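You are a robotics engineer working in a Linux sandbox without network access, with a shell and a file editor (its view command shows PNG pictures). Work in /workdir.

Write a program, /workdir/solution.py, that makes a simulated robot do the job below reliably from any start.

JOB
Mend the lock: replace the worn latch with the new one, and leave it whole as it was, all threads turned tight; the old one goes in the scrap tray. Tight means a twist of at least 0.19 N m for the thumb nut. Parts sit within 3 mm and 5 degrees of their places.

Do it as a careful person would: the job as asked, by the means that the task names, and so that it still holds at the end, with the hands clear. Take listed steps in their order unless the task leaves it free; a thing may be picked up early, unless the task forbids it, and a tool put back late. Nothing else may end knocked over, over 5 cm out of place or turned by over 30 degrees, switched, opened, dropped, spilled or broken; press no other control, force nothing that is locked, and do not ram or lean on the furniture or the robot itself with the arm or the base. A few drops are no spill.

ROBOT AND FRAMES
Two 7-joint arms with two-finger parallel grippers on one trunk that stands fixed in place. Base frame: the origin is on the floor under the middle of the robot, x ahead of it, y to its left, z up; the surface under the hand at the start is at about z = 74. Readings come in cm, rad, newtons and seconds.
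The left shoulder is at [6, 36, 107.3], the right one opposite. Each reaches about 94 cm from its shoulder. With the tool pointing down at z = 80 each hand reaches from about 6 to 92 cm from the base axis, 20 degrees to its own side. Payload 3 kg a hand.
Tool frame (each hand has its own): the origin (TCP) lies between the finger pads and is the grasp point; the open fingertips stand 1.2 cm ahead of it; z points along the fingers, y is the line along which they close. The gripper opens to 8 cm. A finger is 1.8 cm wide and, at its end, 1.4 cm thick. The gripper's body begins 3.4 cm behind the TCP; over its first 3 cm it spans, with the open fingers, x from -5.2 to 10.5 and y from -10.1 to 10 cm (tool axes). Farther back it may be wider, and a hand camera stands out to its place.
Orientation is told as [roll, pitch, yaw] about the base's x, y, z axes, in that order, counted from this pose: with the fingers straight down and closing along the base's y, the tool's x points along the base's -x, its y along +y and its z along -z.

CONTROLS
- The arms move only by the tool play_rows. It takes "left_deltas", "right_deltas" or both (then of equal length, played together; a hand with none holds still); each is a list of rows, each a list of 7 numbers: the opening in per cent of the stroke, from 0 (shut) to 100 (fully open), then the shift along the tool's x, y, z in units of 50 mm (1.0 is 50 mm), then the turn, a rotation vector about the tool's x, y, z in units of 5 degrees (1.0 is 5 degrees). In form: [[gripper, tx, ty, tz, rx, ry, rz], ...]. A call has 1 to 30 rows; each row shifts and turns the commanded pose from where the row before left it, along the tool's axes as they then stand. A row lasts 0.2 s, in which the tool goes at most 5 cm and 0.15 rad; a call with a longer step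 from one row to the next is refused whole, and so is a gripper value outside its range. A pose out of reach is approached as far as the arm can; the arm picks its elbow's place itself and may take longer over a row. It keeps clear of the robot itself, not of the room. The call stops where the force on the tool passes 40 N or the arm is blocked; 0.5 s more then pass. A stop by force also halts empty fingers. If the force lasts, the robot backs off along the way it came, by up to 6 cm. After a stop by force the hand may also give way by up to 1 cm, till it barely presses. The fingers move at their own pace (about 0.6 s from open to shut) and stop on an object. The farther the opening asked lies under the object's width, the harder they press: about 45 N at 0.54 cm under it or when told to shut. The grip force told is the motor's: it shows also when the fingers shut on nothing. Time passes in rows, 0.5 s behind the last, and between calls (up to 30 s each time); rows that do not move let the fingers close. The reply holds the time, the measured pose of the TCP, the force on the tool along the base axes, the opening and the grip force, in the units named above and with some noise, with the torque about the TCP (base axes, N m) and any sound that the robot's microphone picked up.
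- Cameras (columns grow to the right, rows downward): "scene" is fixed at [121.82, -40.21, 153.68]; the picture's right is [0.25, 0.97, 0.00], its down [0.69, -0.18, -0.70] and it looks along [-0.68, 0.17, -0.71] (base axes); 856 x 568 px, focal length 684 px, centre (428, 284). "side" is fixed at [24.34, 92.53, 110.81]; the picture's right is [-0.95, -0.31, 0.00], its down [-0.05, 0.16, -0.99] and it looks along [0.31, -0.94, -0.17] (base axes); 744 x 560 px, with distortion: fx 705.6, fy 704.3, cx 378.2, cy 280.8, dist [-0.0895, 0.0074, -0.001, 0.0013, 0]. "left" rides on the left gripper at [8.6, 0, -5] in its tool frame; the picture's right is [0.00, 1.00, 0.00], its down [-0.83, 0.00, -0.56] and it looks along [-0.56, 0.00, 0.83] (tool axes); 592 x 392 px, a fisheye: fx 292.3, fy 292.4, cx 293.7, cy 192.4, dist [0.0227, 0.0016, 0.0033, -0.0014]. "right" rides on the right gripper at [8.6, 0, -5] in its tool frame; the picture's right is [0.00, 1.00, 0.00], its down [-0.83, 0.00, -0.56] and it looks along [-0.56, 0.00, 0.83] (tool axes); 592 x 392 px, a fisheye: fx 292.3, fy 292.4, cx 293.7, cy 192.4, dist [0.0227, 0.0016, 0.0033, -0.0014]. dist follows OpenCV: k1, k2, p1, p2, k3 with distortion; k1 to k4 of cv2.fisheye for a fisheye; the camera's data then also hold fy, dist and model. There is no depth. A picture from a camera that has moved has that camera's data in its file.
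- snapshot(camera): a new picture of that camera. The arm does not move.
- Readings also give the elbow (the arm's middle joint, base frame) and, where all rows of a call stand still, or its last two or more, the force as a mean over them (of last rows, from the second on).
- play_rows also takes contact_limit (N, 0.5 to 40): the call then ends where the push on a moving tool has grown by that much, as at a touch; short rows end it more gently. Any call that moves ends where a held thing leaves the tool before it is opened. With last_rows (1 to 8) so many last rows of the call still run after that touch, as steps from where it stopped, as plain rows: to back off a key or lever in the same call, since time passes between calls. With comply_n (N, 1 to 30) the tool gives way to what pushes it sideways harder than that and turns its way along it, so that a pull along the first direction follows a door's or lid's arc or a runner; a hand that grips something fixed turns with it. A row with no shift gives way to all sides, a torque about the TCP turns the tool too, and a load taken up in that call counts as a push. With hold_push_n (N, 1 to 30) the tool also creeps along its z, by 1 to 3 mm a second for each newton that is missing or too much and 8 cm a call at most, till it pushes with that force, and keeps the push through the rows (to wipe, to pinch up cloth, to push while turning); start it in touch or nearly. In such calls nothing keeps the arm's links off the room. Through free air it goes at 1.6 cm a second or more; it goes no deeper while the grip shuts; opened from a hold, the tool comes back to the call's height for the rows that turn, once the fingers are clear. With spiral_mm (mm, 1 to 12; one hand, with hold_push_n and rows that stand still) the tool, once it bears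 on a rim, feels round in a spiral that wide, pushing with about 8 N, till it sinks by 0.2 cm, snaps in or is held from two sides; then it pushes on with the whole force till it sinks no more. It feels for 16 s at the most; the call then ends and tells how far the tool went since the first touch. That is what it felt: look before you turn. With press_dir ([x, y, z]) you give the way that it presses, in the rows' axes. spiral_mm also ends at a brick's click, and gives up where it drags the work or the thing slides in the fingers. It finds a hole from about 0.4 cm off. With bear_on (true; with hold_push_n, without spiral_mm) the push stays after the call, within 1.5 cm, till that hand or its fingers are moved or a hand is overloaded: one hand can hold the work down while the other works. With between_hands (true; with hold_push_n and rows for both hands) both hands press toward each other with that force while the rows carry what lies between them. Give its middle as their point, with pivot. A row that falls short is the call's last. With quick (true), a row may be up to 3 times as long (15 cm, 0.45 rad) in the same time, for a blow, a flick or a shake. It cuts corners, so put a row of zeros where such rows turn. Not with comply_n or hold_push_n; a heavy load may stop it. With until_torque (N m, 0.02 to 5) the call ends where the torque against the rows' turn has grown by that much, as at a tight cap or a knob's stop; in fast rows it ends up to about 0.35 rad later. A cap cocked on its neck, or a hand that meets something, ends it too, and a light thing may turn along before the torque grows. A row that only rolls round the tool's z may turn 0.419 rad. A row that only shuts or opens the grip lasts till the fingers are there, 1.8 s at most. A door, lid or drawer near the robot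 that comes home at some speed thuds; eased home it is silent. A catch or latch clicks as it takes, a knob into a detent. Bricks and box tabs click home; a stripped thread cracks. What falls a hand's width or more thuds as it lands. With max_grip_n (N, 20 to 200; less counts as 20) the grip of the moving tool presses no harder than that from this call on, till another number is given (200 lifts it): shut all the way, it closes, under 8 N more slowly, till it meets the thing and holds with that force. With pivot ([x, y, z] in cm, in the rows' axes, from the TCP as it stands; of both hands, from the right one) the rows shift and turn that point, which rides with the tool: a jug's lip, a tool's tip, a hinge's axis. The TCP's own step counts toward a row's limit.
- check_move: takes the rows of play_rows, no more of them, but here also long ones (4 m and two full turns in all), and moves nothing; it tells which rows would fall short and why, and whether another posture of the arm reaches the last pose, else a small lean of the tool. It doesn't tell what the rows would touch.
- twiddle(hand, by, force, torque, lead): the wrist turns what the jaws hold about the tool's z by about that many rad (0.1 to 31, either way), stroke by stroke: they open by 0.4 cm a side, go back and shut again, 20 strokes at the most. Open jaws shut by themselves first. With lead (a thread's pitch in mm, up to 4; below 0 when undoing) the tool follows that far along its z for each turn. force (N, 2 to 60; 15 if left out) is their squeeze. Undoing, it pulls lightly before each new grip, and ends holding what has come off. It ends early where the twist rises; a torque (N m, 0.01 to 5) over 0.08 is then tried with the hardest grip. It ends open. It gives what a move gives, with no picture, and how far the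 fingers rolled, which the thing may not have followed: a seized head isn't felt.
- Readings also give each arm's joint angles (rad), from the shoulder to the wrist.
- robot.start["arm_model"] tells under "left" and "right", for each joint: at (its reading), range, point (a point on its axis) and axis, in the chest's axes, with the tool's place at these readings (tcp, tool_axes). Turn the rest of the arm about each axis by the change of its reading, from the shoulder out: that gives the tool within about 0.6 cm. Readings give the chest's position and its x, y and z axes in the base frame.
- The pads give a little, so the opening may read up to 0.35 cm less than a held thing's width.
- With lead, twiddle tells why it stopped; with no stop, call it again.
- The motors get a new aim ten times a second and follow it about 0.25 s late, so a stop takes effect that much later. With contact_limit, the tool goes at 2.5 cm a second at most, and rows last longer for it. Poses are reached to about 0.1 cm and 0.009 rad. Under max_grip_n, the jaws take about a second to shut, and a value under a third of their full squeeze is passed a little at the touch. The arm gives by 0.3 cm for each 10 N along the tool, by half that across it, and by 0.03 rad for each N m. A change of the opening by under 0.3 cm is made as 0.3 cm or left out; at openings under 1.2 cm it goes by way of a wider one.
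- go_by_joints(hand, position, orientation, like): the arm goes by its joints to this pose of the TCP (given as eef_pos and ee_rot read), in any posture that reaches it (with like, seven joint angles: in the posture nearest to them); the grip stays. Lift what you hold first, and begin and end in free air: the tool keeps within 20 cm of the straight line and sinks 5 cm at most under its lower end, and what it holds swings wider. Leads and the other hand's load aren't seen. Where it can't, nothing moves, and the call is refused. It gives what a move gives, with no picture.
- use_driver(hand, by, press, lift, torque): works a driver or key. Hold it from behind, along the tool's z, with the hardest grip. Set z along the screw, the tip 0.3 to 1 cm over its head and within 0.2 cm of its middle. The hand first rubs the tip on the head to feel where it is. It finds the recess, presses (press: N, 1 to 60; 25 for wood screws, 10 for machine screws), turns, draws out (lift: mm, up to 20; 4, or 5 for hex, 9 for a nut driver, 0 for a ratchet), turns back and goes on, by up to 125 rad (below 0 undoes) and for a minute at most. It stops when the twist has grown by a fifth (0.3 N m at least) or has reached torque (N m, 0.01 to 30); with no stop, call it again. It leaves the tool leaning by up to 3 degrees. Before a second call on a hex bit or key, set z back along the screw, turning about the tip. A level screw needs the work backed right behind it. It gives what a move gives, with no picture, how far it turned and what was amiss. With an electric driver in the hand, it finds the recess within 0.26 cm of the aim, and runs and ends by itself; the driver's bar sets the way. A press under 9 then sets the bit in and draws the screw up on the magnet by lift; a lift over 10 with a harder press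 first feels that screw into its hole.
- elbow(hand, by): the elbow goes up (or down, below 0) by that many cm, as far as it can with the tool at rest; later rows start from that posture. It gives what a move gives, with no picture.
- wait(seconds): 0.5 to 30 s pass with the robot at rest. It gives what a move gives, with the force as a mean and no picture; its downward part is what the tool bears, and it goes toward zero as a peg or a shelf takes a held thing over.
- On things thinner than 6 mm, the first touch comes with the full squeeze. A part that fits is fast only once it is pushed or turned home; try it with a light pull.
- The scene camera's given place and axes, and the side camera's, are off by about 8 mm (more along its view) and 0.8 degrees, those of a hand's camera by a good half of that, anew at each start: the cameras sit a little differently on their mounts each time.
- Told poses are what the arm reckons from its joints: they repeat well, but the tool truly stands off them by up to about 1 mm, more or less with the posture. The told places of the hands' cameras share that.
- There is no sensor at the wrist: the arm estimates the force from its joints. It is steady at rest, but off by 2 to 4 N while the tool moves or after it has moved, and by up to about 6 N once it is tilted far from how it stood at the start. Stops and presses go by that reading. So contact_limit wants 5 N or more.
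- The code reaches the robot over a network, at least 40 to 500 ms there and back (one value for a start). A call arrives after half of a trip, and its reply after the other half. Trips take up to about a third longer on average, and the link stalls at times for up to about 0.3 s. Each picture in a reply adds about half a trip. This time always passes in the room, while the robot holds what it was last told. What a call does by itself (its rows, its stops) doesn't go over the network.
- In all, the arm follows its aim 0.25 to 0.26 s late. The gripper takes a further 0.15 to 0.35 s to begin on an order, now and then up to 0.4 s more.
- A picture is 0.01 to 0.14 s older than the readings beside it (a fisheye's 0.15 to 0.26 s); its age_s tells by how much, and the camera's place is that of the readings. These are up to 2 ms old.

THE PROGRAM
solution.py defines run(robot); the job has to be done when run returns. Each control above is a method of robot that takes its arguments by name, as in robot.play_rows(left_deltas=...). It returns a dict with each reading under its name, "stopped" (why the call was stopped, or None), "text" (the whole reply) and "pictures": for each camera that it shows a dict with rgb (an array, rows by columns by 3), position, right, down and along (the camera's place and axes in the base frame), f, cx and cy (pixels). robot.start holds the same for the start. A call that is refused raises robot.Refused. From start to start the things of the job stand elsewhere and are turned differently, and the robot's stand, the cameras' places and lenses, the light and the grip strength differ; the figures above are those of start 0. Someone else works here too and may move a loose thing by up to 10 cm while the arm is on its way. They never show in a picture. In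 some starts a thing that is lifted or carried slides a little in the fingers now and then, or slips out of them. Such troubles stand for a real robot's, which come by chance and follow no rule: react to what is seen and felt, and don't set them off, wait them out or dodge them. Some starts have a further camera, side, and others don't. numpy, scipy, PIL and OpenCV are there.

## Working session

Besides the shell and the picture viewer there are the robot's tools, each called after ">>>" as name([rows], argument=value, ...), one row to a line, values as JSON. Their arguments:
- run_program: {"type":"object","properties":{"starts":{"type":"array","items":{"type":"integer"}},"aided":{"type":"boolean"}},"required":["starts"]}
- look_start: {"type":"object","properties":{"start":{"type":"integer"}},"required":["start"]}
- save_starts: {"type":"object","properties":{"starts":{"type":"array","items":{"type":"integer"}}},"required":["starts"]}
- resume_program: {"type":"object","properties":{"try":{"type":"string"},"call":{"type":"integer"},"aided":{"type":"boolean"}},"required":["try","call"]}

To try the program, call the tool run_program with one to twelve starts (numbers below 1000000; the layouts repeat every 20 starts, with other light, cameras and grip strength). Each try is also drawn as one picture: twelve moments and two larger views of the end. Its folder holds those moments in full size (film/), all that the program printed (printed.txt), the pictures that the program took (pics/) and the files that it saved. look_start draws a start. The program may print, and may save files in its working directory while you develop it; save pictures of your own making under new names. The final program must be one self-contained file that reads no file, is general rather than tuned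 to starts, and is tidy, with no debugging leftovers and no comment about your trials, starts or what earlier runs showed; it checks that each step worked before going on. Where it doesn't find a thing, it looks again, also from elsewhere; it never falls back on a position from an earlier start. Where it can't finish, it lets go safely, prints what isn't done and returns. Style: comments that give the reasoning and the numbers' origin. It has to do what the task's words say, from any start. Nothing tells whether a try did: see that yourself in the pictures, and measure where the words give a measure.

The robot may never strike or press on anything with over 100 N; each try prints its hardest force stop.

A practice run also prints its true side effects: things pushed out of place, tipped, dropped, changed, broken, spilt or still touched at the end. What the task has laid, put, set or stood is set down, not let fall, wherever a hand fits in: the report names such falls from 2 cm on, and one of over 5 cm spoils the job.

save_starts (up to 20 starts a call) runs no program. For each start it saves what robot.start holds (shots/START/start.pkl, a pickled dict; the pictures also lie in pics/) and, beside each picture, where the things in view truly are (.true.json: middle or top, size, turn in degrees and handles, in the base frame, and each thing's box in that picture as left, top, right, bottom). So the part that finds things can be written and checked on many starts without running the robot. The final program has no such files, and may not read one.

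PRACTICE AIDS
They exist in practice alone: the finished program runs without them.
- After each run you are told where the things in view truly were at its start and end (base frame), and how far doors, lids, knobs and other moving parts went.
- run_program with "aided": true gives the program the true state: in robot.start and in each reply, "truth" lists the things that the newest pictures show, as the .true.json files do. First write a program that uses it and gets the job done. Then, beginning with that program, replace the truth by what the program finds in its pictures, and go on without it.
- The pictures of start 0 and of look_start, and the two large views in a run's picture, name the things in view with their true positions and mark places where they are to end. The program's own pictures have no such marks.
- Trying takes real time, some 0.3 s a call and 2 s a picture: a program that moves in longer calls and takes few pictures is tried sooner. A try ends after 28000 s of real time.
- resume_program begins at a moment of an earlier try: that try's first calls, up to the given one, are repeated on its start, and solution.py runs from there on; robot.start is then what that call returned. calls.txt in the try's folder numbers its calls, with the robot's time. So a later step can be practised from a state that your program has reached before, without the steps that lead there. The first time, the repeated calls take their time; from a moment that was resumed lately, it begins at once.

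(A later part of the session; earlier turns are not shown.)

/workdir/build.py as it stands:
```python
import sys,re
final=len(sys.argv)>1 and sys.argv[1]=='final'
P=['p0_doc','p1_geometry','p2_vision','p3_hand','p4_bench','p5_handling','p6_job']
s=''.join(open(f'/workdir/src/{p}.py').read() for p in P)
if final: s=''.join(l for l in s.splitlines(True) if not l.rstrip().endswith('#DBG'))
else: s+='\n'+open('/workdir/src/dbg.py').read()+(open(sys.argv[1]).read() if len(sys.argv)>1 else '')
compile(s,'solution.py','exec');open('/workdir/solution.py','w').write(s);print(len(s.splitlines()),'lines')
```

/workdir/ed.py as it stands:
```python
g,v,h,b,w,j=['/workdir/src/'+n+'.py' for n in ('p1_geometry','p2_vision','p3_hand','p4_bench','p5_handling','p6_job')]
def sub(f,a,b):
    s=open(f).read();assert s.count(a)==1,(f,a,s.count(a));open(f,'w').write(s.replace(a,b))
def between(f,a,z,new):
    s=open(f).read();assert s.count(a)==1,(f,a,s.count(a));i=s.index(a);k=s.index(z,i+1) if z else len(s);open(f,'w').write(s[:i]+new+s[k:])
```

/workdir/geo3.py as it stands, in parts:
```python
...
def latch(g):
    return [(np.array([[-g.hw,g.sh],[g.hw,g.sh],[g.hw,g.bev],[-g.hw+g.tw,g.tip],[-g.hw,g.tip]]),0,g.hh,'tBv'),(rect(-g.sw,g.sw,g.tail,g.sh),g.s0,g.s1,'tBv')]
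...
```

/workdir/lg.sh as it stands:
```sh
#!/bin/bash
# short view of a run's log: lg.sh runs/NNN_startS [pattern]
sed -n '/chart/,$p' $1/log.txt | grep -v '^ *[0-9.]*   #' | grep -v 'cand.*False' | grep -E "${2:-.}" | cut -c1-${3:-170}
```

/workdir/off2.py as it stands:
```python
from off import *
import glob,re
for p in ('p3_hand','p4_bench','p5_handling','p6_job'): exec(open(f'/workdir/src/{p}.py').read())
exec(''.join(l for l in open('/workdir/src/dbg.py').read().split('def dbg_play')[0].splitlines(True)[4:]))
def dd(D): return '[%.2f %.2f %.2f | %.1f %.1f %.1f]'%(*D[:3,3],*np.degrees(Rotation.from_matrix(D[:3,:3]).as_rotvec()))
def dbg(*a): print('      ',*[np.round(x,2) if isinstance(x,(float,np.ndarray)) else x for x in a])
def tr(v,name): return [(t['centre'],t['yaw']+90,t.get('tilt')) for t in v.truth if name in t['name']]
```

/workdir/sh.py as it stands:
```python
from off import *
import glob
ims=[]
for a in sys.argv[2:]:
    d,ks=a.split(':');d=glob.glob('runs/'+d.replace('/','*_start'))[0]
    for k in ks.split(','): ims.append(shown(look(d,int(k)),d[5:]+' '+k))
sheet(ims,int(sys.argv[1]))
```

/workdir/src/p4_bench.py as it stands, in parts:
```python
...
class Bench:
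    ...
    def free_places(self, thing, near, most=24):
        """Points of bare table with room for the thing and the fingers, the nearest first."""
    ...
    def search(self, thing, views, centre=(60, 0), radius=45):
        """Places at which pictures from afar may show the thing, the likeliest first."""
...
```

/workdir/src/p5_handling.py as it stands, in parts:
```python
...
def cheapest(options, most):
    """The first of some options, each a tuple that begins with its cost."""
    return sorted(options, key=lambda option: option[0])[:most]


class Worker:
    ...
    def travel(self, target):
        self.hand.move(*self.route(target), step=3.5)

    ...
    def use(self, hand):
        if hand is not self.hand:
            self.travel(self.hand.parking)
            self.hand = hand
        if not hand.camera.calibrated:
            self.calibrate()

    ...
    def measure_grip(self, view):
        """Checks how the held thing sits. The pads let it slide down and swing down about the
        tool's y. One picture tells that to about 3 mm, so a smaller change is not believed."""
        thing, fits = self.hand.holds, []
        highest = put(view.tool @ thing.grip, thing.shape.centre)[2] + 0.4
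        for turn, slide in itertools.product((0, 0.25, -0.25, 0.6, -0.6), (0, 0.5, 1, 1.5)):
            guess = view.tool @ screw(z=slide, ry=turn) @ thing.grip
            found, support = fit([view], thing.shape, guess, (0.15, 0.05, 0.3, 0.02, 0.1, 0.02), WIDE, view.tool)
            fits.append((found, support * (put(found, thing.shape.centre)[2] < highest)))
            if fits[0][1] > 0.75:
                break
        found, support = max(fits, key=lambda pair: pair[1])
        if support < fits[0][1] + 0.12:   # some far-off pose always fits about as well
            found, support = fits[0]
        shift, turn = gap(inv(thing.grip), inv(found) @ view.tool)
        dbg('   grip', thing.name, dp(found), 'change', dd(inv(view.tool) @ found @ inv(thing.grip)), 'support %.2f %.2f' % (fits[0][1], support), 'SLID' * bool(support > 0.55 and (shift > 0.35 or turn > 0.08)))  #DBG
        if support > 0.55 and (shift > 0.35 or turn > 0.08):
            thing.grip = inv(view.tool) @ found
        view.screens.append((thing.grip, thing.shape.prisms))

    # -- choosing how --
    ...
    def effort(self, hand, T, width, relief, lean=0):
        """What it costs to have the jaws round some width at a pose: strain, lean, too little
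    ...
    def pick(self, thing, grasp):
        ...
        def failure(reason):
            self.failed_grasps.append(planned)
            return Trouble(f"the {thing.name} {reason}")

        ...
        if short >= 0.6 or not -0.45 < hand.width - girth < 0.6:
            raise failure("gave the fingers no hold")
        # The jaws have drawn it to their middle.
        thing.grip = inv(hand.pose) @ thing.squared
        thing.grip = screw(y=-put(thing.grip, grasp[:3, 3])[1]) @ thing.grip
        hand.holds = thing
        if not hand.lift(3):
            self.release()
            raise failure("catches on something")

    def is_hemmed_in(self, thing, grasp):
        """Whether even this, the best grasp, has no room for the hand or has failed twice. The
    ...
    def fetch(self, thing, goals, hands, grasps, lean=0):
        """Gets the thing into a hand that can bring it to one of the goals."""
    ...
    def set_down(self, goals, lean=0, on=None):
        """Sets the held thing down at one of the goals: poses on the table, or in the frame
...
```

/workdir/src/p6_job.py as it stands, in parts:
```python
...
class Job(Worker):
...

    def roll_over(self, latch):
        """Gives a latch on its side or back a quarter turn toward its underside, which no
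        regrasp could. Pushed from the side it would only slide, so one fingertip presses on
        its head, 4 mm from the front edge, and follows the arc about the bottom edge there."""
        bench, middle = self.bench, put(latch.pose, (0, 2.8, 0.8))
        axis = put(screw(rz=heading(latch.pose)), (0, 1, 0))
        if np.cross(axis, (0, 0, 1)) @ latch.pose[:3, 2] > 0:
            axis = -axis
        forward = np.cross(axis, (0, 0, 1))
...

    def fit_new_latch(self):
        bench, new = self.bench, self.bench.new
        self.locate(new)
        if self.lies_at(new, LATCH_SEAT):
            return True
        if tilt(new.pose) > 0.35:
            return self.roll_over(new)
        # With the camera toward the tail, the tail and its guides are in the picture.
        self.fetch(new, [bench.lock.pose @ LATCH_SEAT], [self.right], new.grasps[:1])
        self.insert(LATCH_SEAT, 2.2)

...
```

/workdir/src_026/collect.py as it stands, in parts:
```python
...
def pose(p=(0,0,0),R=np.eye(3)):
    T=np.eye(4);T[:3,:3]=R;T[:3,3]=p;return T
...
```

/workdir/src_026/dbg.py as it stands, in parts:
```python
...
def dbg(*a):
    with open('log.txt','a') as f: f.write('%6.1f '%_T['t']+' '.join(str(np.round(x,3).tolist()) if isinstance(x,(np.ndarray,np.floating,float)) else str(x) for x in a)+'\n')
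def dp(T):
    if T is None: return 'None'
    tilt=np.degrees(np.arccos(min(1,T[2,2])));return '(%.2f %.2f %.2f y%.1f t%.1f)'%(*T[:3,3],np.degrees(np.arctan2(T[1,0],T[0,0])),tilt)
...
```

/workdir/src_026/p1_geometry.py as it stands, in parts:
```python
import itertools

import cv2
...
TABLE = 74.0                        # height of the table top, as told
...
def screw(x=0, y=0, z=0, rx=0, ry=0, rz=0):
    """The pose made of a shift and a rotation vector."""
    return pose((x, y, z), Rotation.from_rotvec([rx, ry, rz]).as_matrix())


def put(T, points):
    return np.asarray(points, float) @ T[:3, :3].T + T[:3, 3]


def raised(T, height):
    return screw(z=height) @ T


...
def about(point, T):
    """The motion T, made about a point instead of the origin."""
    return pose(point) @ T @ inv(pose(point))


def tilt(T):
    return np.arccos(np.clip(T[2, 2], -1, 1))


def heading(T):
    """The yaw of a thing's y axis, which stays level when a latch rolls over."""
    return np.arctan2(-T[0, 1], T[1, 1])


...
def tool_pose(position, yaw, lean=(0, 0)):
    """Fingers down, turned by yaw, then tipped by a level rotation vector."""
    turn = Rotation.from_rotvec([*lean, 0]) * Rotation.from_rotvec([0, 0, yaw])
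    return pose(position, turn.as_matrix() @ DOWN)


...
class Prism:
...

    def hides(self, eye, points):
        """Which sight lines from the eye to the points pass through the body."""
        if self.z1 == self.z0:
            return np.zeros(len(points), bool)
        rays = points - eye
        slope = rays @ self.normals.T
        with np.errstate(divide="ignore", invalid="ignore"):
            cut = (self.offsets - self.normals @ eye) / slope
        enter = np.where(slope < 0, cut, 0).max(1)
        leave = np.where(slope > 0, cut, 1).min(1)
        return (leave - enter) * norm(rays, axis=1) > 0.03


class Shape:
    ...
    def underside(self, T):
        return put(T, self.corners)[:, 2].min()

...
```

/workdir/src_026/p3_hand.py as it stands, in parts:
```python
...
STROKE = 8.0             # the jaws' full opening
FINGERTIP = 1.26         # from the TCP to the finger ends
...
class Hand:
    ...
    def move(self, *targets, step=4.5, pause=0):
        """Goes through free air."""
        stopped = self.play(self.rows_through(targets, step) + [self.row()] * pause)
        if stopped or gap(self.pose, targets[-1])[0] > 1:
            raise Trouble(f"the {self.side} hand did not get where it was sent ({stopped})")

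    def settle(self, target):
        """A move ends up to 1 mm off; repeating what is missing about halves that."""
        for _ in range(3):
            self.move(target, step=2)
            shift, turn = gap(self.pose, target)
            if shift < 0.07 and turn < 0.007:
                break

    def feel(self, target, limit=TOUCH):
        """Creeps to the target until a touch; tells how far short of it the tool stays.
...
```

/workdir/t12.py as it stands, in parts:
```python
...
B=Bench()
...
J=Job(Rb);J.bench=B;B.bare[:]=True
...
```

```bash
cd /workdir && awk '$1>850 && $1<897' runs/028_start119/log.txt | cut -c1-200 | sed 's/lock \[.*//' | head -50; ./lg.sh runs/028_start119 'plan|drag|TROUBLE|DROP|RECOV|roll' 150 | awk '$1>1039' | cut -c1-110 | head -50
```

```text
 850.8   #453 r 7  [53.02, 8.0, 79.63] [-0.002, 0.003, 1.568] F [-1.1, 2.3, 1.3] tz 0.0 w 1.84 0.1 el 123.31 j 2.452 -1.257  
 852.4   #454 r 1  [53.0, 8.01, 79.65] [-0.002, 0.003, 1.568] F [-1.3, 2.4, 1.3] tz 0.0 w 7.99 0.1 el 123.31 j 2.452 -1.255  
 855.9   #455 r 14  [52.4, 10.94, 85.85] [0.0, -0.002, 0.185] F [-0.1, 0.6, 0.6] tz -0.15 w 7.99 0.1 el 122.91 j 2.182 0.112  
 855.9   #456 LOOK 75 new l[52.8, 10.6, 74.9] y0.0 t90 
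 859.5   #457 r 14  [52.78, 10.53, 85.83] [0.007, 0.004, 1.491] F [-0.1, 2.5, 0.9] tz -0.07 w 7.99 0.0 el 125.3 j 2.379 -1.103  
 859.5   #458 LOOK 76 new l[52.8, 10.6, 74.9] y0.0 t90 
 859.5    expected new latch (53.66 10.58 74.68 y-109.8 t91.0) 0.875
 859.5    flat (52.95 10.35 74.40 y1.2 t0.0) 0.401
 859.5 roll over (53.66 10.58 74.68 y-109.8 t91.0) 0.0 right 1.564 [49.296, 13.403, 77.126] [52.55, 13.382, 76.605]
 862.6   #459 r 5  [49.26, 13.41, 80.15] [-0.002, 0.001, 1.565] F [-1.5, 0.8, 2.5] tz -0.04 w 7.99 0.1 el 122.71 j 2.45 -1.141  
 863.6   #460 r 2  [49.25, 13.39, 77.7] [-0.002, 0.0, 1.565] F [-0.6, 0.5, 3.4] tz 0.08 w 7.99 0.1 el 121.3 j 2.477 -1.155  
 865.4   #461 r 5 {'contact_limit': 6} [49.38, 13.45, 77.15] [-0.007, 0.0, 1.564] F [-0.9, 1.6, 3.5] tz 0.02 w 7.99 0.1 el 120.89 j 2.48 -1.159 STOP stopped in row 5 (right hand): the force on the too
 866.7   #462 r 3 {'contact_limit': 6} [49.34, 13.41, 77.18] [0.0, -0.003, 1.564] F [0.5, 1.2, 2.7] tz -0.07 w 7.99 0.1 el 120.89 j 2.482 -1.162 STOP stopped in row 3 (right hand): the force on the to
 869.3   #463 r 10  [52.52, 13.4, 76.52] [0.005, 0.005, 1.564] F [-1.2, 0.8, 2.4] tz -0.04 w 7.99 0.1 el 118.91 j 2.484 -1.171  
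 870.1   #464 r 1  [52.6, 13.38, 80.52] [0.003, 0.004, 1.564] F [-0.9, 0.8, 1.5] tz -0.04 w 7.99 0.1 el 121.21 j 2.435 -1.161  
 873.5   #465 r 14  [52.32, 10.44, 85.63] [0.007, 0.0, 0.182] F [0.9, 2.2, 1.2] tz -0.11 w 7.99 0.1 el 122.79 j 2.166 0.091  
 873.5   #466 LOOK 77 new l[52.9, 10.6, 74.9] y-1.0 t90 
 877.2   #467 r 14  [52.82, 10.07, 85.63] [0.0, 0.005, 1.48] F [-1.1, 0.7, 1.5] tz -0.1 w 7.99 0.0 el 125.22 j 2.356 -1.11  
 877.2   #468 LOOK 78 new l[52.9, 10.6, 74.9] y-1.0 t90 
 877.2    expected new latch (53.80 10.46 74.67 y-107.4 t91.0) 0.829
 877.2    flat (53.08 10.54 74.40 y-0.3 t0.0) 0.361
 877.2 roll over (53.80 10.46 74.67 y-107.4 t91.0) 4.0 right 1.546 [49.494, 13.366, 77.172] [52.786, 13.283, 76.63]
 877.2 plan new latch (53.80 10.46 74.67 y-107.4 t91.0) cost 0.0 right [0.90 -1.40 0.55 | 69.3 69.3 69.3] stop None
 880.4   #469 r 1  [52.82, 10.07, 85.63] [0.0, 0.005, 1.478] F [-1.1, 0.7, 1.3] tz -0.1 w 7.99 0.0 el 125.22 j 2.356 -1.11  
 882.2   #470 r 6  [53.26, 9.0, 82.46] [0.0, -0.065, 1.544] F [0.3, 0.5, 2.9] tz 0.02 w 7.99 0.0 el 124.69 j 2.428 -1.274  
 882.2   #471 LOOK 79 new l[52.9, 10.6, 74.9] y-1.0 t90 
 882.2    recognise new latch (53.78 10.49 74.68 y-107.0 t91.0) 0.903
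 884.0   #472 r 1  [53.26, 9.0, 82.45] [0.0, -0.065, 1.544] F [0.4, 0.5, 2.9] tz 0.02 w 2.66 0.1 el 124.69 j 2.428 -1.274  
 885.2   #473 r 3  [53.18, 8.93, 77.94] [0.002, -0.064, 1.553] F [-0.4, 1.4, 2.3] tz -0.23 w 2.66 0.1 el 122.18 j 2.48 -1.319  
 888.4   #474 r 13 {'contact_limit': 6} [53.16, 9.07, 75.52] [0.0, -0.064, 1.553] F [-0.5, 0.4, 1.5] tz -0.03 w 2.66 0.1 el 120.6 j 2.508 -1.332  
 889.2   #475 r 1  [53.15, 9.08, 75.53] [0.0, -0.064, 1.553] F [-0.4, 0.4, 1.6] tz -0.04 w 2.66 0.1 el 120.6 j 2.508 -1.332  
 890.0   #476 r 1  [53.25, 9.03, 75.4] [0.0, -0.064, 1.543] F [-0.7, 0.9, 1.2] tz -0.02 w 2.66 0.1 el 120.53 j 2.508 -1.326  
 890.8   #477 r 1  [53.25, 9.04, 75.51] [0.0, -0.065, 1.554] F [-0.6, 0.9, 0.8] tz -0.05 w 2.66 0.0 el 120.6 j 2.508 -1.333  
 892.0   #478 r 1  [53.25, 9.04, 75.51] [0.0, -0.066, 1.554] F [-0.6, 0.7, 0.7] tz -0.06 w 1.15 48.5 el 120.6 j 2.508 -1.335  
 894.1   #479 r 8 {'contact_limit': 20} [53.21, 9.07, 78.47] [0.0, -0.065, 1.554] F [-0.9, -0.1, -1.1] tz -0.05 w 1.15 48.3 el 122.5 j 2.485 -1.306  
 895.8   #480 r 5  [52.96, 9.59, 77.93] [-0.002, 0.002, 1.578] F [-1.4, 1.3, 0.4] tz 0.02 w 1.15 48.3 el 121.38 j 2.459 -1.257  
 895.8   #481 LOOK 80 new l[52.7, 11.1, 77.2] y1.0 t90 
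 895.8    grip new latch (53.50 11.01 77.05 y103.9 t90.2) change [-0.01 -0.01 -0.07 | 0.1 0.5 -0.6] support 0.82 0.82 
 895.8 TROUBLE the place for the new latch is taken
1039.6 TROUBLE in let_go the place for the new latch is taken
1043.1 TROUBLE in let_go the place for the new latch is taken
1065.1 roll over (45.34 -43.82 74.79 y-163.9 t88.2) 0.0 right -0.176 [48.849, -40.004, 77.347] [48.248, -43.39
1091.9 roll over (45.30 -44.05 74.80 y-159.5 t87.8) 4.0 right -0.206 [48.923, -40.351, 77.358] [48.217, -43.72
1091.9 plan new latch (45.30 -44.05 74.80 y-159.5 t87.8) cost 0.107 right [0.90 -1.40 0.55 | 69.3 69.3 69.3] s
1131.8 roll over (38.64 -49.37 74.72 y-100.0 t90.8) inf right 1.568 [34.266, -46.563, 77.289] [37.658, -46.573
1131.8 plan new latch (38.64 -49.37 74.72 y-100.0 t90.8) cost 0.011 right [0.90 -1.40 0.55 | -69.3 69.3 -69.3]
1171.4 roll over (38.01 -48.46 74.82 y-19.6 t91.3) 1.583 right -0.001 [35.205, -52.836, 77.333] [35.209, -49.4
1171.4 plan new latch (38.01 -48.46 74.82 y-19.6 t91.3) cost 0.011 right [0.90 -1.40 0.55 | -69.3 69.3 -69.3] 
1206.3 roll over (38.04 -48.51 74.84 y-23.4 t91.6) 1.554 right 0.006 [35.267, -52.896, 77.337] [35.246, -49.46
1206.3 plan new latch (38.04 -48.51 74.84 y-23.4 t91.6) cost 0.011 right [0.90 -1.40 0.55 | -69.3 69.3 -69.3] 
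1242.7 roll over (38.00 -48.46 74.80 y-23.2 t91.6) 1.582 right -0.001 [35.197, -52.832, 77.306] [35.202, -49.4
1242.7 plan new latch (38.00 -48.46 74.80 y-23.2 t91.6) cost 0.011 right [0.90 -1.40 0.55 | -69.3 69.3 -69.3] 
1277.8 roll over (38.12 -48.47 74.74 y-21.5 t91.6) 1.504 right 0.01 [35.374, -52.874, 77.266] [35.339, -49.502
1277.8 plan new latch (38.12 -48.47 74.74 y-21.5 t91.6) cost 0.011 right [0.90 -1.40 0.55 | -69.3 69.3 -69.3] 
1314.7 roll over (38.07 -48.47 74.78 y-19.4 t91.5) 1.543 right 0.004 [35.294, -52.857, 77.311] [35.279, -49.44
1314.7 plan new latch (38.07 -48.47 74.78 y-19.4 t91.5) cost 0.011 right [0.90 -1.40 0.55 | -69.3 69.3 -69.3] 
1348.3 roll over (38.05 -48.47 74.80 y-22.3 t91.5) 1.549 right 0.006 [35.284, -52.856, 77.303] [35.264, -49.45
1348.3 plan new latch (38.05 -48.47 74.80 y-22.3 t91.5) cost 0.011 right [0.90 -1.40 0.55 | -69.3 69.3 -69.3] 
1384.2 roll over (37.93 -48.51 74.79 y-18.9 t91.4) 1.597 right 0.002 [35.148, -52.894, 77.308] [35.141, -49.48
1384.2 plan new latch (37.93 -48.51 74.79 y-18.9 t91.4) cost 0.011 right [0.90 -1.40 0.55 | -69.3 69.3 -69.3] 
1417.3 roll over (38.10 -48.51 74.80 y-17.3 t91.3) 1.526 right 0.004 [35.319, -52.895, 77.33] [35.306, -49.469
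1417.3 plan new latch (38.10 -48.51 74.80 y-17.3 t91.3) cost 0.011 right [0.90 -1.40 0.55 | -69.3 69.3 -69.3] 
1452.8 roll over (38.06 -48.44 74.81 y-21.5 t91.5) 1.561 right -0.001 [35.258, -52.813, 77.322] [35.263, -49.3
1452.8 plan new latch (38.06 -48.44 74.81 y-21.5 t91.5) cost 0.011 right [0.90 -1.40 0.55 | -69.3 69.3 -69.3] 
1488.0 roll over (38.11 -48.45 74.77 y-20.2 t91.4) 1.532 right -0.004 [35.3, -52.814, 77.29] [35.313, -49.422,
1488.0 plan new latch (38.11 -48.45 74.77 y-20.2 t91.4) cost 0.011 right [0.90 -1.40 0.55 | -69.3 69.3 -69.3] 
1522.1 roll over (38.06 -48.47 74.79 y-23.2 t91.7) 1.548 right -0.0 [35.269, -52.845, 77.303] [35.27, -49.442,
1522.1 plan new latch (38.06 -48.47 74.79 y-23.2 t91.7) cost 0.011 right [0.90 -1.40 0.55 | -69.3 69.3 -69.3] 
1556.4 roll over (38.08 -48.48 74.79 y-18.0 t91.2) 1.539 right 0.0 [35.283, -52.863, 77.306] [35.282, -49.457,
1556.4 plan new latch (38.08 -48.48 74.79 y-18.0 t91.2) cost 0.011 right [0.90 -1.40 0.55 | -69.3 69.3 -69.3] 
1590.4 roll over (37.97 -48.43 74.81 y-17.8 t91.3) 1.606 right -0.0 [35.171, -52.807, 77.335] [35.171, -49.377
1590.4 plan new latch (37.97 -48.43 74.81 y-17.8 t91.3) cost 0.011 right [0.90 -1.40 0.55 | -69.3 69.3 -69.3] 
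```

```bash
cd /workdir && grep -c 'is taken' runs/02[5-8]_start*/log.txt | tr '\n' ' '; awk '$1>1020 && $1<1045' runs/028_start119/log.txt | grep LOOK | cut -c1-60; python3 sh.py 3 028/119:80,91,92,93,94,95; cat off.py | head -40
```

```text
runs/025_start100/log.txt:0 runs/025_start101/log.txt:0 runs/025_start102/log.txt:0 runs/025_start104/log.txt:0 runs/025_start105/log.txt:0 runs/025_start108/log.txt:0 runs/025_start109/log.txt:0 runs/026_start100/log.txt:1 runs/026_start110/log.txt:0 runs/026_start111/log.txt:0 runs/026_start112/log.txt:5 runs/026_start113/log.txt:0 runs/026_start114/log.txt:0 runs/027_start100/log.txt:3 runs/027_start112/log.txt:0 runs/027_start114/log.txt:0 runs/027_start115/log.txt:0 runs/027_start116/log.txt:0 runs/027_start117/log.txt:5 runs/028_start116/log.txt:0 runs/028_start117/log.txt:0 runs/028_start118/log.txt:0 runs/028_start119/log.txt:6 runs/028_start121/log.txt:6 runs/028_start123/log.txt:0 1023.5   #555 LOOK 94 new l[52.9, 11.4, 77.2] y270.0 t90 loc
1029.4   #558 LOOK 95 new l[47.5, 24.4, 82.8] y-35.0 t90 loc
1033.1   #561 LOOK 96 new l[38.4, 21.4, 82.8] y-30.0 t90 loc
1039.6   #564 LOOK 97 new l[42.5, -30.5, 82.8] y-82.0 t90 lo
1043.1   #567 LOOK 98 new l[45.5, -42.9, 82.8] y260.0 t90 lo
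import pickle,time,sys
exec(open('/workdir/src/p1_geometry.py').read()+open('/workdir/src/p2_vision.py').read())
np.set_printoptions(precision=3,suppress=True,linewidth=200)
def load(f,cam):
    d=pickle.load(open(f,'rb'));side=list(d['pictures'])[0];st=d['state']
    v=View(cam,d['pictures'][side],pose(st[side+'_eef_pos'],Rotation.from_euler('xyz',st[side+'_ee_rot']).as_matrix()@DOWN),st[side+'_grip_width']);v.truth=d.get('truth');return v
def xyy(T): return np.r_[T[:3,3],np.degrees(np.arctan2(T[1,0],T[0,0]))].round(2)
def drawn(sc=1.,crop=None):
    views,matches,Ts,ok,_=fit.last;k=0;out=[]
    for v,m,T in zip(views,matches,Ts):
        im=cv2.resize((np.sqrt(v.picture['rgb'][:,:,::-1]/255)*255).astype(np.uint8),None,fx=sc,fy=sc,interpolation=cv2.INTER_CUBIC)
        uv=v.project(put(T,m[0]))
        for q in uv:
            cv2.circle(im,tuple((((q+.5)*sc-.5)*16).astype(int).tolist()),14,(0,255,0) if ok[k] else (0,0,255),-1,cv2.LINE_AA,4);k+=1
        if crop:im=cv2.getRectSubPix(im,crop,tuple((uv.mean(0)*sc).tolist()))
        out.append(im)
    return out
def sheet(ims,cols,out='v/a.png'):
    ims=list(ims)
    while len(ims)%cols:ims.append(ims[0]*0)
    cv2.imwrite(out,np.vstack([np.hstack(ims[i:i+cols]) for i in range(0,len(ims),cols)]))
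def look(d,k):
    D=pickle.load(open(f'{d}/look{k:03d}.pk','rb'));cam=Camera();cam.mount=D['mount'];cam.table_colour=D['table']
    v=View(cam,{**D['pic'],'rgb':cv2.imdecode(D['pic']['rgb'],1)},D['tool'],D['width']);v.truth=D['truth'];return v
def shown(v,t=''):
    im=(np.sqrt(v.picture['rgb'][:,:,::-1]/255)*255).astype(np.uint8).copy();cv2.putText(im,str(t),(5,20),0,.6,(0,255,0),2);return im
def classes(v):
    c=v.colours;return np.uint8(np.dstack([c['table']*.4+c['pale'],c['yellow']+c['pale'],c['yellow']+c['red']+c['pale']]).clip(0,1)*255)
```

View /workdir/v/a.png

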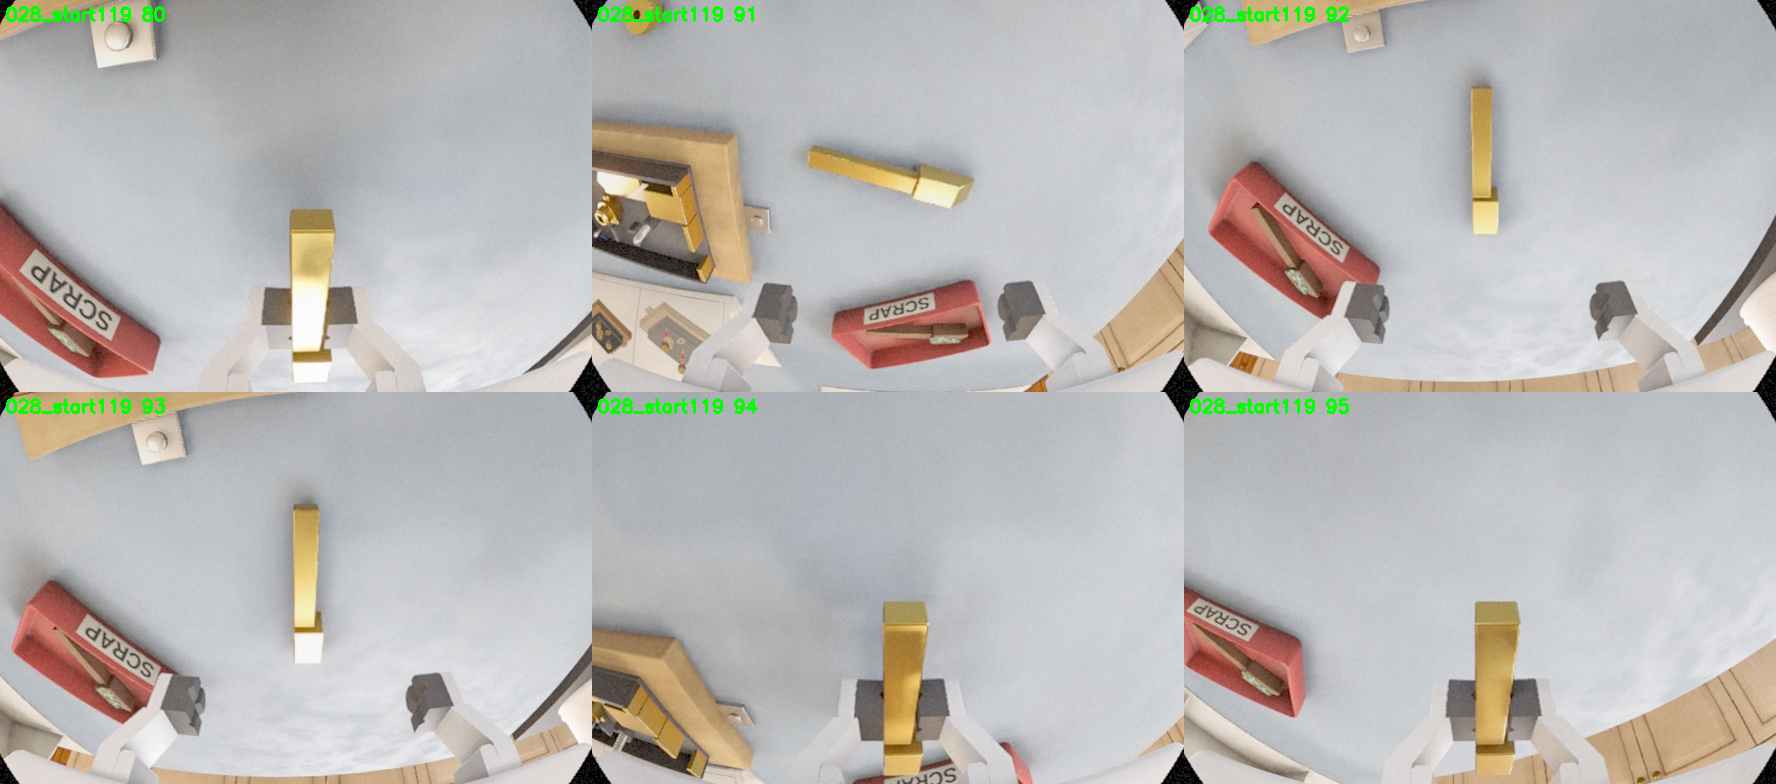

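```bash
cd /workdir && cat > t15.py <<'E'
import re,glob,sys,collections
C=collections.Counter()
for f in sorted(sum((glob.glob(f'runs/{p}_start*/log.txt') for p in sys.argv[1:]),[])):
    L=[l for l in open(f) if re.search(r'roll over|plan new|DROP',l)]
    for a,b in zip(L,L[1:]):
        if 'roll over' in a and a.split()[0]!=b.split()[0] and 'DROP' not in b:
            t=lambda l:float(re.search(r' t([\d.]+)\)',l).group(1))
            k=(round(t(a)/45)*45,round(t(b)/45)*45);C[k]+=1
            if k[0]==k[1] and k[0] in (90,180):print(f[5:17],a[:90].strip())
print(sorted(C.items()))
E
python3 t15.py 026 028; python3 t15.py 027 | tail -1
```

```text
026_start110 875.4 roll over (41.53 4.87 74.82 y-113.8 t91.0) 0.0 right 1.557 [37.184, 7.73, 77.239] [
026_start110 1574.9 roll over (61.78 6.14 75.83 y-95.7 t87.6) 0.25 left -1.843 [66.71, 7.592, 77.737] [
026_start110 1611.0 roll over (61.76 6.10 75.94 y-95.6 t87.5) 0.25 left -1.841 [66.686, 7.556, 77.835]
026_start110 1649.3 roll over (61.67 6.23 75.88 y-91.4 t86.9) 0.25 left -1.822 [66.562, 7.798, 77.81] [
026_start110 1685.7 roll over (61.54 6.32 75.86 y-91.0 t87.1) 0.25 left -1.805 [66.409, 7.967, 77.79] [
026_start110 1723.8 roll over (61.42 6.44 75.85 y-91.2 t87.6) 0.25 left -1.779 [66.249, 8.219, 77.791]
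026_start110 1762.0 roll over (61.38 6.46 75.83 y-90.7 t87.6) 0.25 left -1.774 [66.204, 8.263, 77.774]
026_start110 1798.8 roll over (61.20 6.53 75.90 y-92.4 t88.5) 0.25 left -1.733 [65.957, 8.525, 77.819]
026_start110 1836.8 roll over (61.17 6.69 75.78 y-89.1 t87.9) 0.25 left -1.723 [65.901, 8.733, 77.715]
026_start110 1874.7 roll over (60.96 6.84 75.76 y-81.3 t87.6) 0.25 left -1.623 [65.455, 9.351, 77.731]
026_start110 1913.1 roll over (60.76 6.86 75.75 y-80.7 t87.6) 0.25 left -1.607 [65.219, 9.443, 77.714]
026_start111 1177.8 roll over (37.96 -1.19 75.59 y-180.0 t176.0) 0.0 right 1.572 [41.374, 1.661, 77.24]
026_start111 2025.0 roll over (38.35 -3.32 74.97 y166.3 t89.0) 0.0 right -0.059 [35.828, 1.22, 77.743]
028_start116 1161.8 roll over (41.29 2.01 75.59 y-90.0 t175.7) 0.0 right 3.141 [38.437, 5.43, 77.261] [
028_start116 2106.2 roll over (41.04 2.04 75.49 y89.8 t175.7) 0.0 right -0.005 [43.91, 5.449, 77.139] [
028_start117 2207.0 roll over (45.73 4.80 74.90 y-118.6 t91.9) 0.0 right 1.625 [41.215, 7.361, 77.365]
028_start119 859.5 roll over (53.66 10.58 74.68 y-109.8 t91.0) 0.0 right 1.564 [49.296, 13.403, 77.126
028_start119 1065.1 roll over (45.34 -43.82 74.79 y-163.9 t88.2) 0.0 right -0.176 [48.849, -40.004, 77.
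028_start123 796.7 roll over (47.22 4.46 74.79 y155.6 t87.6) 0.0 right 0.009 [44.39, 8.796, 77.585] [4
[((90, 0), 40), ((90, 45), 1), ((90, 90), 16), ((180, 90), 16), ((180, 180), 3)]
[((90, 0), 27), ((90, 90), 5), ((135, 135), 16), ((180, 90), 12), ((180, 135), 2), ((180, 180), 8)]
```

```bash
cd /workdir && f(){ grep -E 'roll over' runs/$1/log.txt | grep -A1 "^ *$2" | cut -c1-130; }; f 026_start110 875.4; f 026_start111 1177.8; f 026_start111 2025.0; f 028_start116 1161.8; f 028_start116 2106.2; f 028_start117 2207.0; f 028_start123 796.7; cat x_topple.py
```

```text
 875.4 roll over (41.53 4.87 74.82 y-113.8 t91.0) 0.0 right 1.557 [37.184, 7.73, 77.239] [40.533, 7.683, 76.666]
 895.2 roll over (41.65 4.78 74.88 y-135.3 t92.3) 0.0 right 1.527 [37.416, 7.764, 77.295] [40.809, 7.615, 76.696]
1177.8 roll over (37.96 -1.19 75.59 y-180.0 t176.0) 0.0 right 1.572 [41.374, 1.661, 77.24] [38.024, 1.659, 76.666]
1196.2 roll over (37.70 -1.20 75.55 y-179.0 t176.4) 0.0 right 1.589 [41.067, 1.711, 77.167] [37.778, 1.65, 76.627]
2025.0 roll over (38.35 -3.32 74.97 y166.3 t89.0) 0.0 right -0.059 [35.828, 1.22, 77.743] [35.607, -2.547, 76.938]
2053.1 roll over (38.46 -3.24 74.81 y143.8 t86.4) 0.0 right -0.024 [35.785, 1.159, 77.643] [35.696, -2.53, 76.884]
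1161.8 roll over (41.29 2.01 75.59 y-90.0 t175.7) 0.0 right 3.141 [38.437, 5.43, 77.261] [38.435, 2.062, 76.678]
1188.8 roll over (41.35 1.94 75.54 y-87.9 t175.7) 4.0 right 3.18 [38.372, 5.247, 77.214] [38.499, 1.921, 76.652]
2106.2 roll over (41.04 2.04 75.49 y89.8 t175.7) 0.0 right -0.005 [43.91, 5.449, 77.139] [43.895, 2.185, 76.612]
2128.9 roll over (40.95 1.90 75.51 y88.3 t175.6) 4.0 right -0.031 [43.909, 5.234, 77.169] [43.807, 1.945, 76.628]
2207.0 roll over (45.73 4.80 74.90 y-118.6 t91.9) 0.0 right 1.625 [41.215, 7.361, 77.365] [44.666, 7.548, 76.734]
2235.8 roll over (45.90 4.71 74.92 y-111.1 t91.7) 4.0 right 1.621 [41.389, 7.284, 77.443] [44.906, 7.462, 76.776]
 796.7 roll over (47.22 4.46 74.79 y155.6 t87.6) 0.0 right 0.009 [44.39, 8.796, 77.585] [44.424, 5.156, 76.853]
 814.6 roll over (47.32 4.42 74.79 y178.1 t89.5) 4.0 right 3.207 [44.255, 8.617, 77.532] [44.488, 5.029, 76.824]
def _do(self):
    self.look_over();new=self.bench.new
    def righted():
        self.locate(new)
        dbg('RESULT',dp(new.pose),[i for i,r in enumerate(ROLLS) if r is new.stance])
        if new.stance is ROLLS[0]: return True
        self.roll_over(new)
    for ang in (1.25,-1.25,1.3):
        self.locate(new)
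        goal=screw(48,2,TABLE,rz=np.pi/2)
        self.fetch(new,[goal],[self.right],new.grasps)
        h=self.hand;self.travel(raised(goal@inv(new.grip),11))
        n=10;h.play([h.row(turn=(ang/n,0,0))]*n)
        new.pose=new.shape.resting(h.pose@new.grip,TABLE);h.holds=None;h.jaws(5);h.play([h.row()]*3)
        h.play([h.row(turn=(-ang/n,0,0))]*n);h.jaws(8)
        if ang==1.3:
            self.locate(new)
            if new.stance in (ROLLS[1],ROLLS[3]) if False else any(new.stance is r for r in (ROLLS[1],ROLLS[3])):
                new.pose=new.pose@about((0,0,.81),screw(ry=np.pi));self.roll_over(new)
        self.persist(righted)
Job.do=_do
```

```bash
cd /workdir && cat > e7.py <<'E'
from ed import *
between(j,'    def roll_over(self','    def fit_new_latch','''    def plan_roll(self, latch, T):
        """Cost, hand and tool poses to give a latch at T a quarter turn toward its underside.
        Pushed from the side it would only slide, so one fingertip presses on its head, 5 mm
        from the front edge, and follows the arc about the bottom edge there."""
        middle, axis = put(T, (0, 2.8, 0.8)), put(screw(rz=heading(T)), (0, 1, 0))
        if np.cross(axis, (0, 0, 1)) @ T[:3, 2] > 0:
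            axis = -axis
        forward = np.cross(axis, (0, 0, 1))
        head = put(T, latch.shape.prisms[0].corners)
        edge = np.array([*(middle + ((head - middle) @ forward).max() * forward)[:2], TABLE])
        touch = (*(edge - 0.5 * forward)[:2], head[:, 2].max())
        # It passes its balance by 47 degrees at the latest.
        arc = [put(about(edge, screw(0, 0, 0, *axis * angle)), touch) for angle in np.linspace(0, 1.0, 7)]
        tcps = np.add([*arc, arc[-1] + 1.5 * forward], (0, 0, FINGERTIP) - STROKE / 2 * forward)
        paths = [[tool_pose(tcp, heading(T) + turn) for tcp in tcps] for turn in (np.pi / 2, -np.pi / 2)]
        relief = self.bench.relief(latch)
        # A fingertip that slips off drops by 1 cm, so it needs room down there, too.
        return cheapest([(max(self.effort(hand, raised(P, drop), STROKE, relief) for P in path for drop in (0, -1)),
                          hand, path) for hand in (self.right, self.left) for path in paths], 1)[0]

    def roll_over(self, latch):
        """Rolls a latch that lies on its side or back, which no regrasp could set right. One
        that is propped up, has no room or has twice stayed put is first carried into the open."""
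        cost, hand, path = self.plan_roll(latch, latch.pose)
        dbg('roll over', dp(latch.pose), cost, hand.side, dp(path[0]))  #DBG
        # On the bare table, the thicker head gives it a slope of only 0.07.
        propped = latch.shape.underside(latch.pose) > TABLE + 0.25 or abs(latch.pose[2, 1]) > 0.15
        if propped or tilt(latch.pose) < 1.3 or cost > 5:
            places = [screw(*place, TABLE, rz=yaw) @ latch.stance for yaw in np.arange(4) * np.pi / 2
                      for place in self.bench.free_places(latch, np.array([50, 0]), 8)]
            places = sorted(places, key=lambda place: self.plan_roll(latch, place)[0])[:16]
            self.fetch(latch, places, [self.right, self.left], latch.grasps)
            return self.set_down(places)
        self.use(hand)
        self.failed_grasps.append(path[0])   # counts only if the latch stays put
        self.travel(raised(path[0], 3))
        hand.settle(raised(path[0], 0.6))
        hand.feel(raised(path[0], -0.4))
        error = hand.pose[2, 3] - path[0][2, 3]
        hand.move(*(raised(T, error - 0.15) for T in path[1:]), step=0.4)   # 1.5 mm lower presses with 5 N
        hand.move(raised(hand.pose, 4))

''')
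sub(w,'''            raise failure("catches on something")
''','''            raise failure("catches on something")
        self.failed_grasps.clear()
''')
sub(g,'''    def hides(self, eye, points):
''','''    def grown(self, margin):
        """A copy that hides a little more all round."""
        larger = copy.copy(self)
        larger.offsets = self.offsets + margin
        return larger

    def hides(self, eye, points):
''')
sub(g,'import itertools\n','import copy\nimport itertools\n')
sub(w,'''        view.screens.append((thing.grip, thing.shape.prisms))
''','''        view.screens.append((thing.grip, [prism.grown(0.2) for prism in thing.shape.prisms]))
''')
E
python3 e7.py && cat >> t12.py <<'E'
B.tray.pose=screw(74,9,74);B.worn.pose=None
for k in range(4):
    B.new.pose=screw(50,10,74)@B.new.stances[k]
    t=time.time();c,h,p=J.plan_roll(B.new,B.new.pose);print(k,c,h.side,dp(p[0]),dp(p[-1]),B.new.shape.underside(B.new.pose),time.time()-t)
E
python3 t12.py | tail -4
```

```text
0 0.0 right (46.48 12.80 76.88 y-90.0 t180.0) (49.57 12.80 76.56 y-90.0 t180.0) 74.0 0.02766561508178711
1 0.0 right (53.95 12.80 76.79 y-90.0 t180.0) (50.93 12.80 76.51 y-90.0 t180.0) 73.57 0.027613162994384766
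2 0.0 right (53.52 12.80 76.36 y-90.0 t180.0) (50.86 12.80 76.28 y-90.0 t180.0) 73.47999999999999 0.027347564697265625
3 0.0 right (46.05 12.80 76.79 y-90.0 t180.0) (49.07 12.80 76.51 y-90.0 t180.0) 73.57 0.027613162994384766
```

```bash
cd /workdir && cat > e8.py <<'E'
from ed import *
sub(j,'''            places = sorted(places, key=lambda place: self.plan_roll(latch, place)[0])[:16]
''','''            costs = [self.plan_roll(latch, place)[0] for place in places]
            places = [place for place, cost in zip(places, costs) if cost <= min(costs) + 1]
''')
E
python3 e8.py && sed -i 's/SEED=1/SEED=2/' x_drop.py && python3 build.py x_drop.py
```

```text
1800 lines
```

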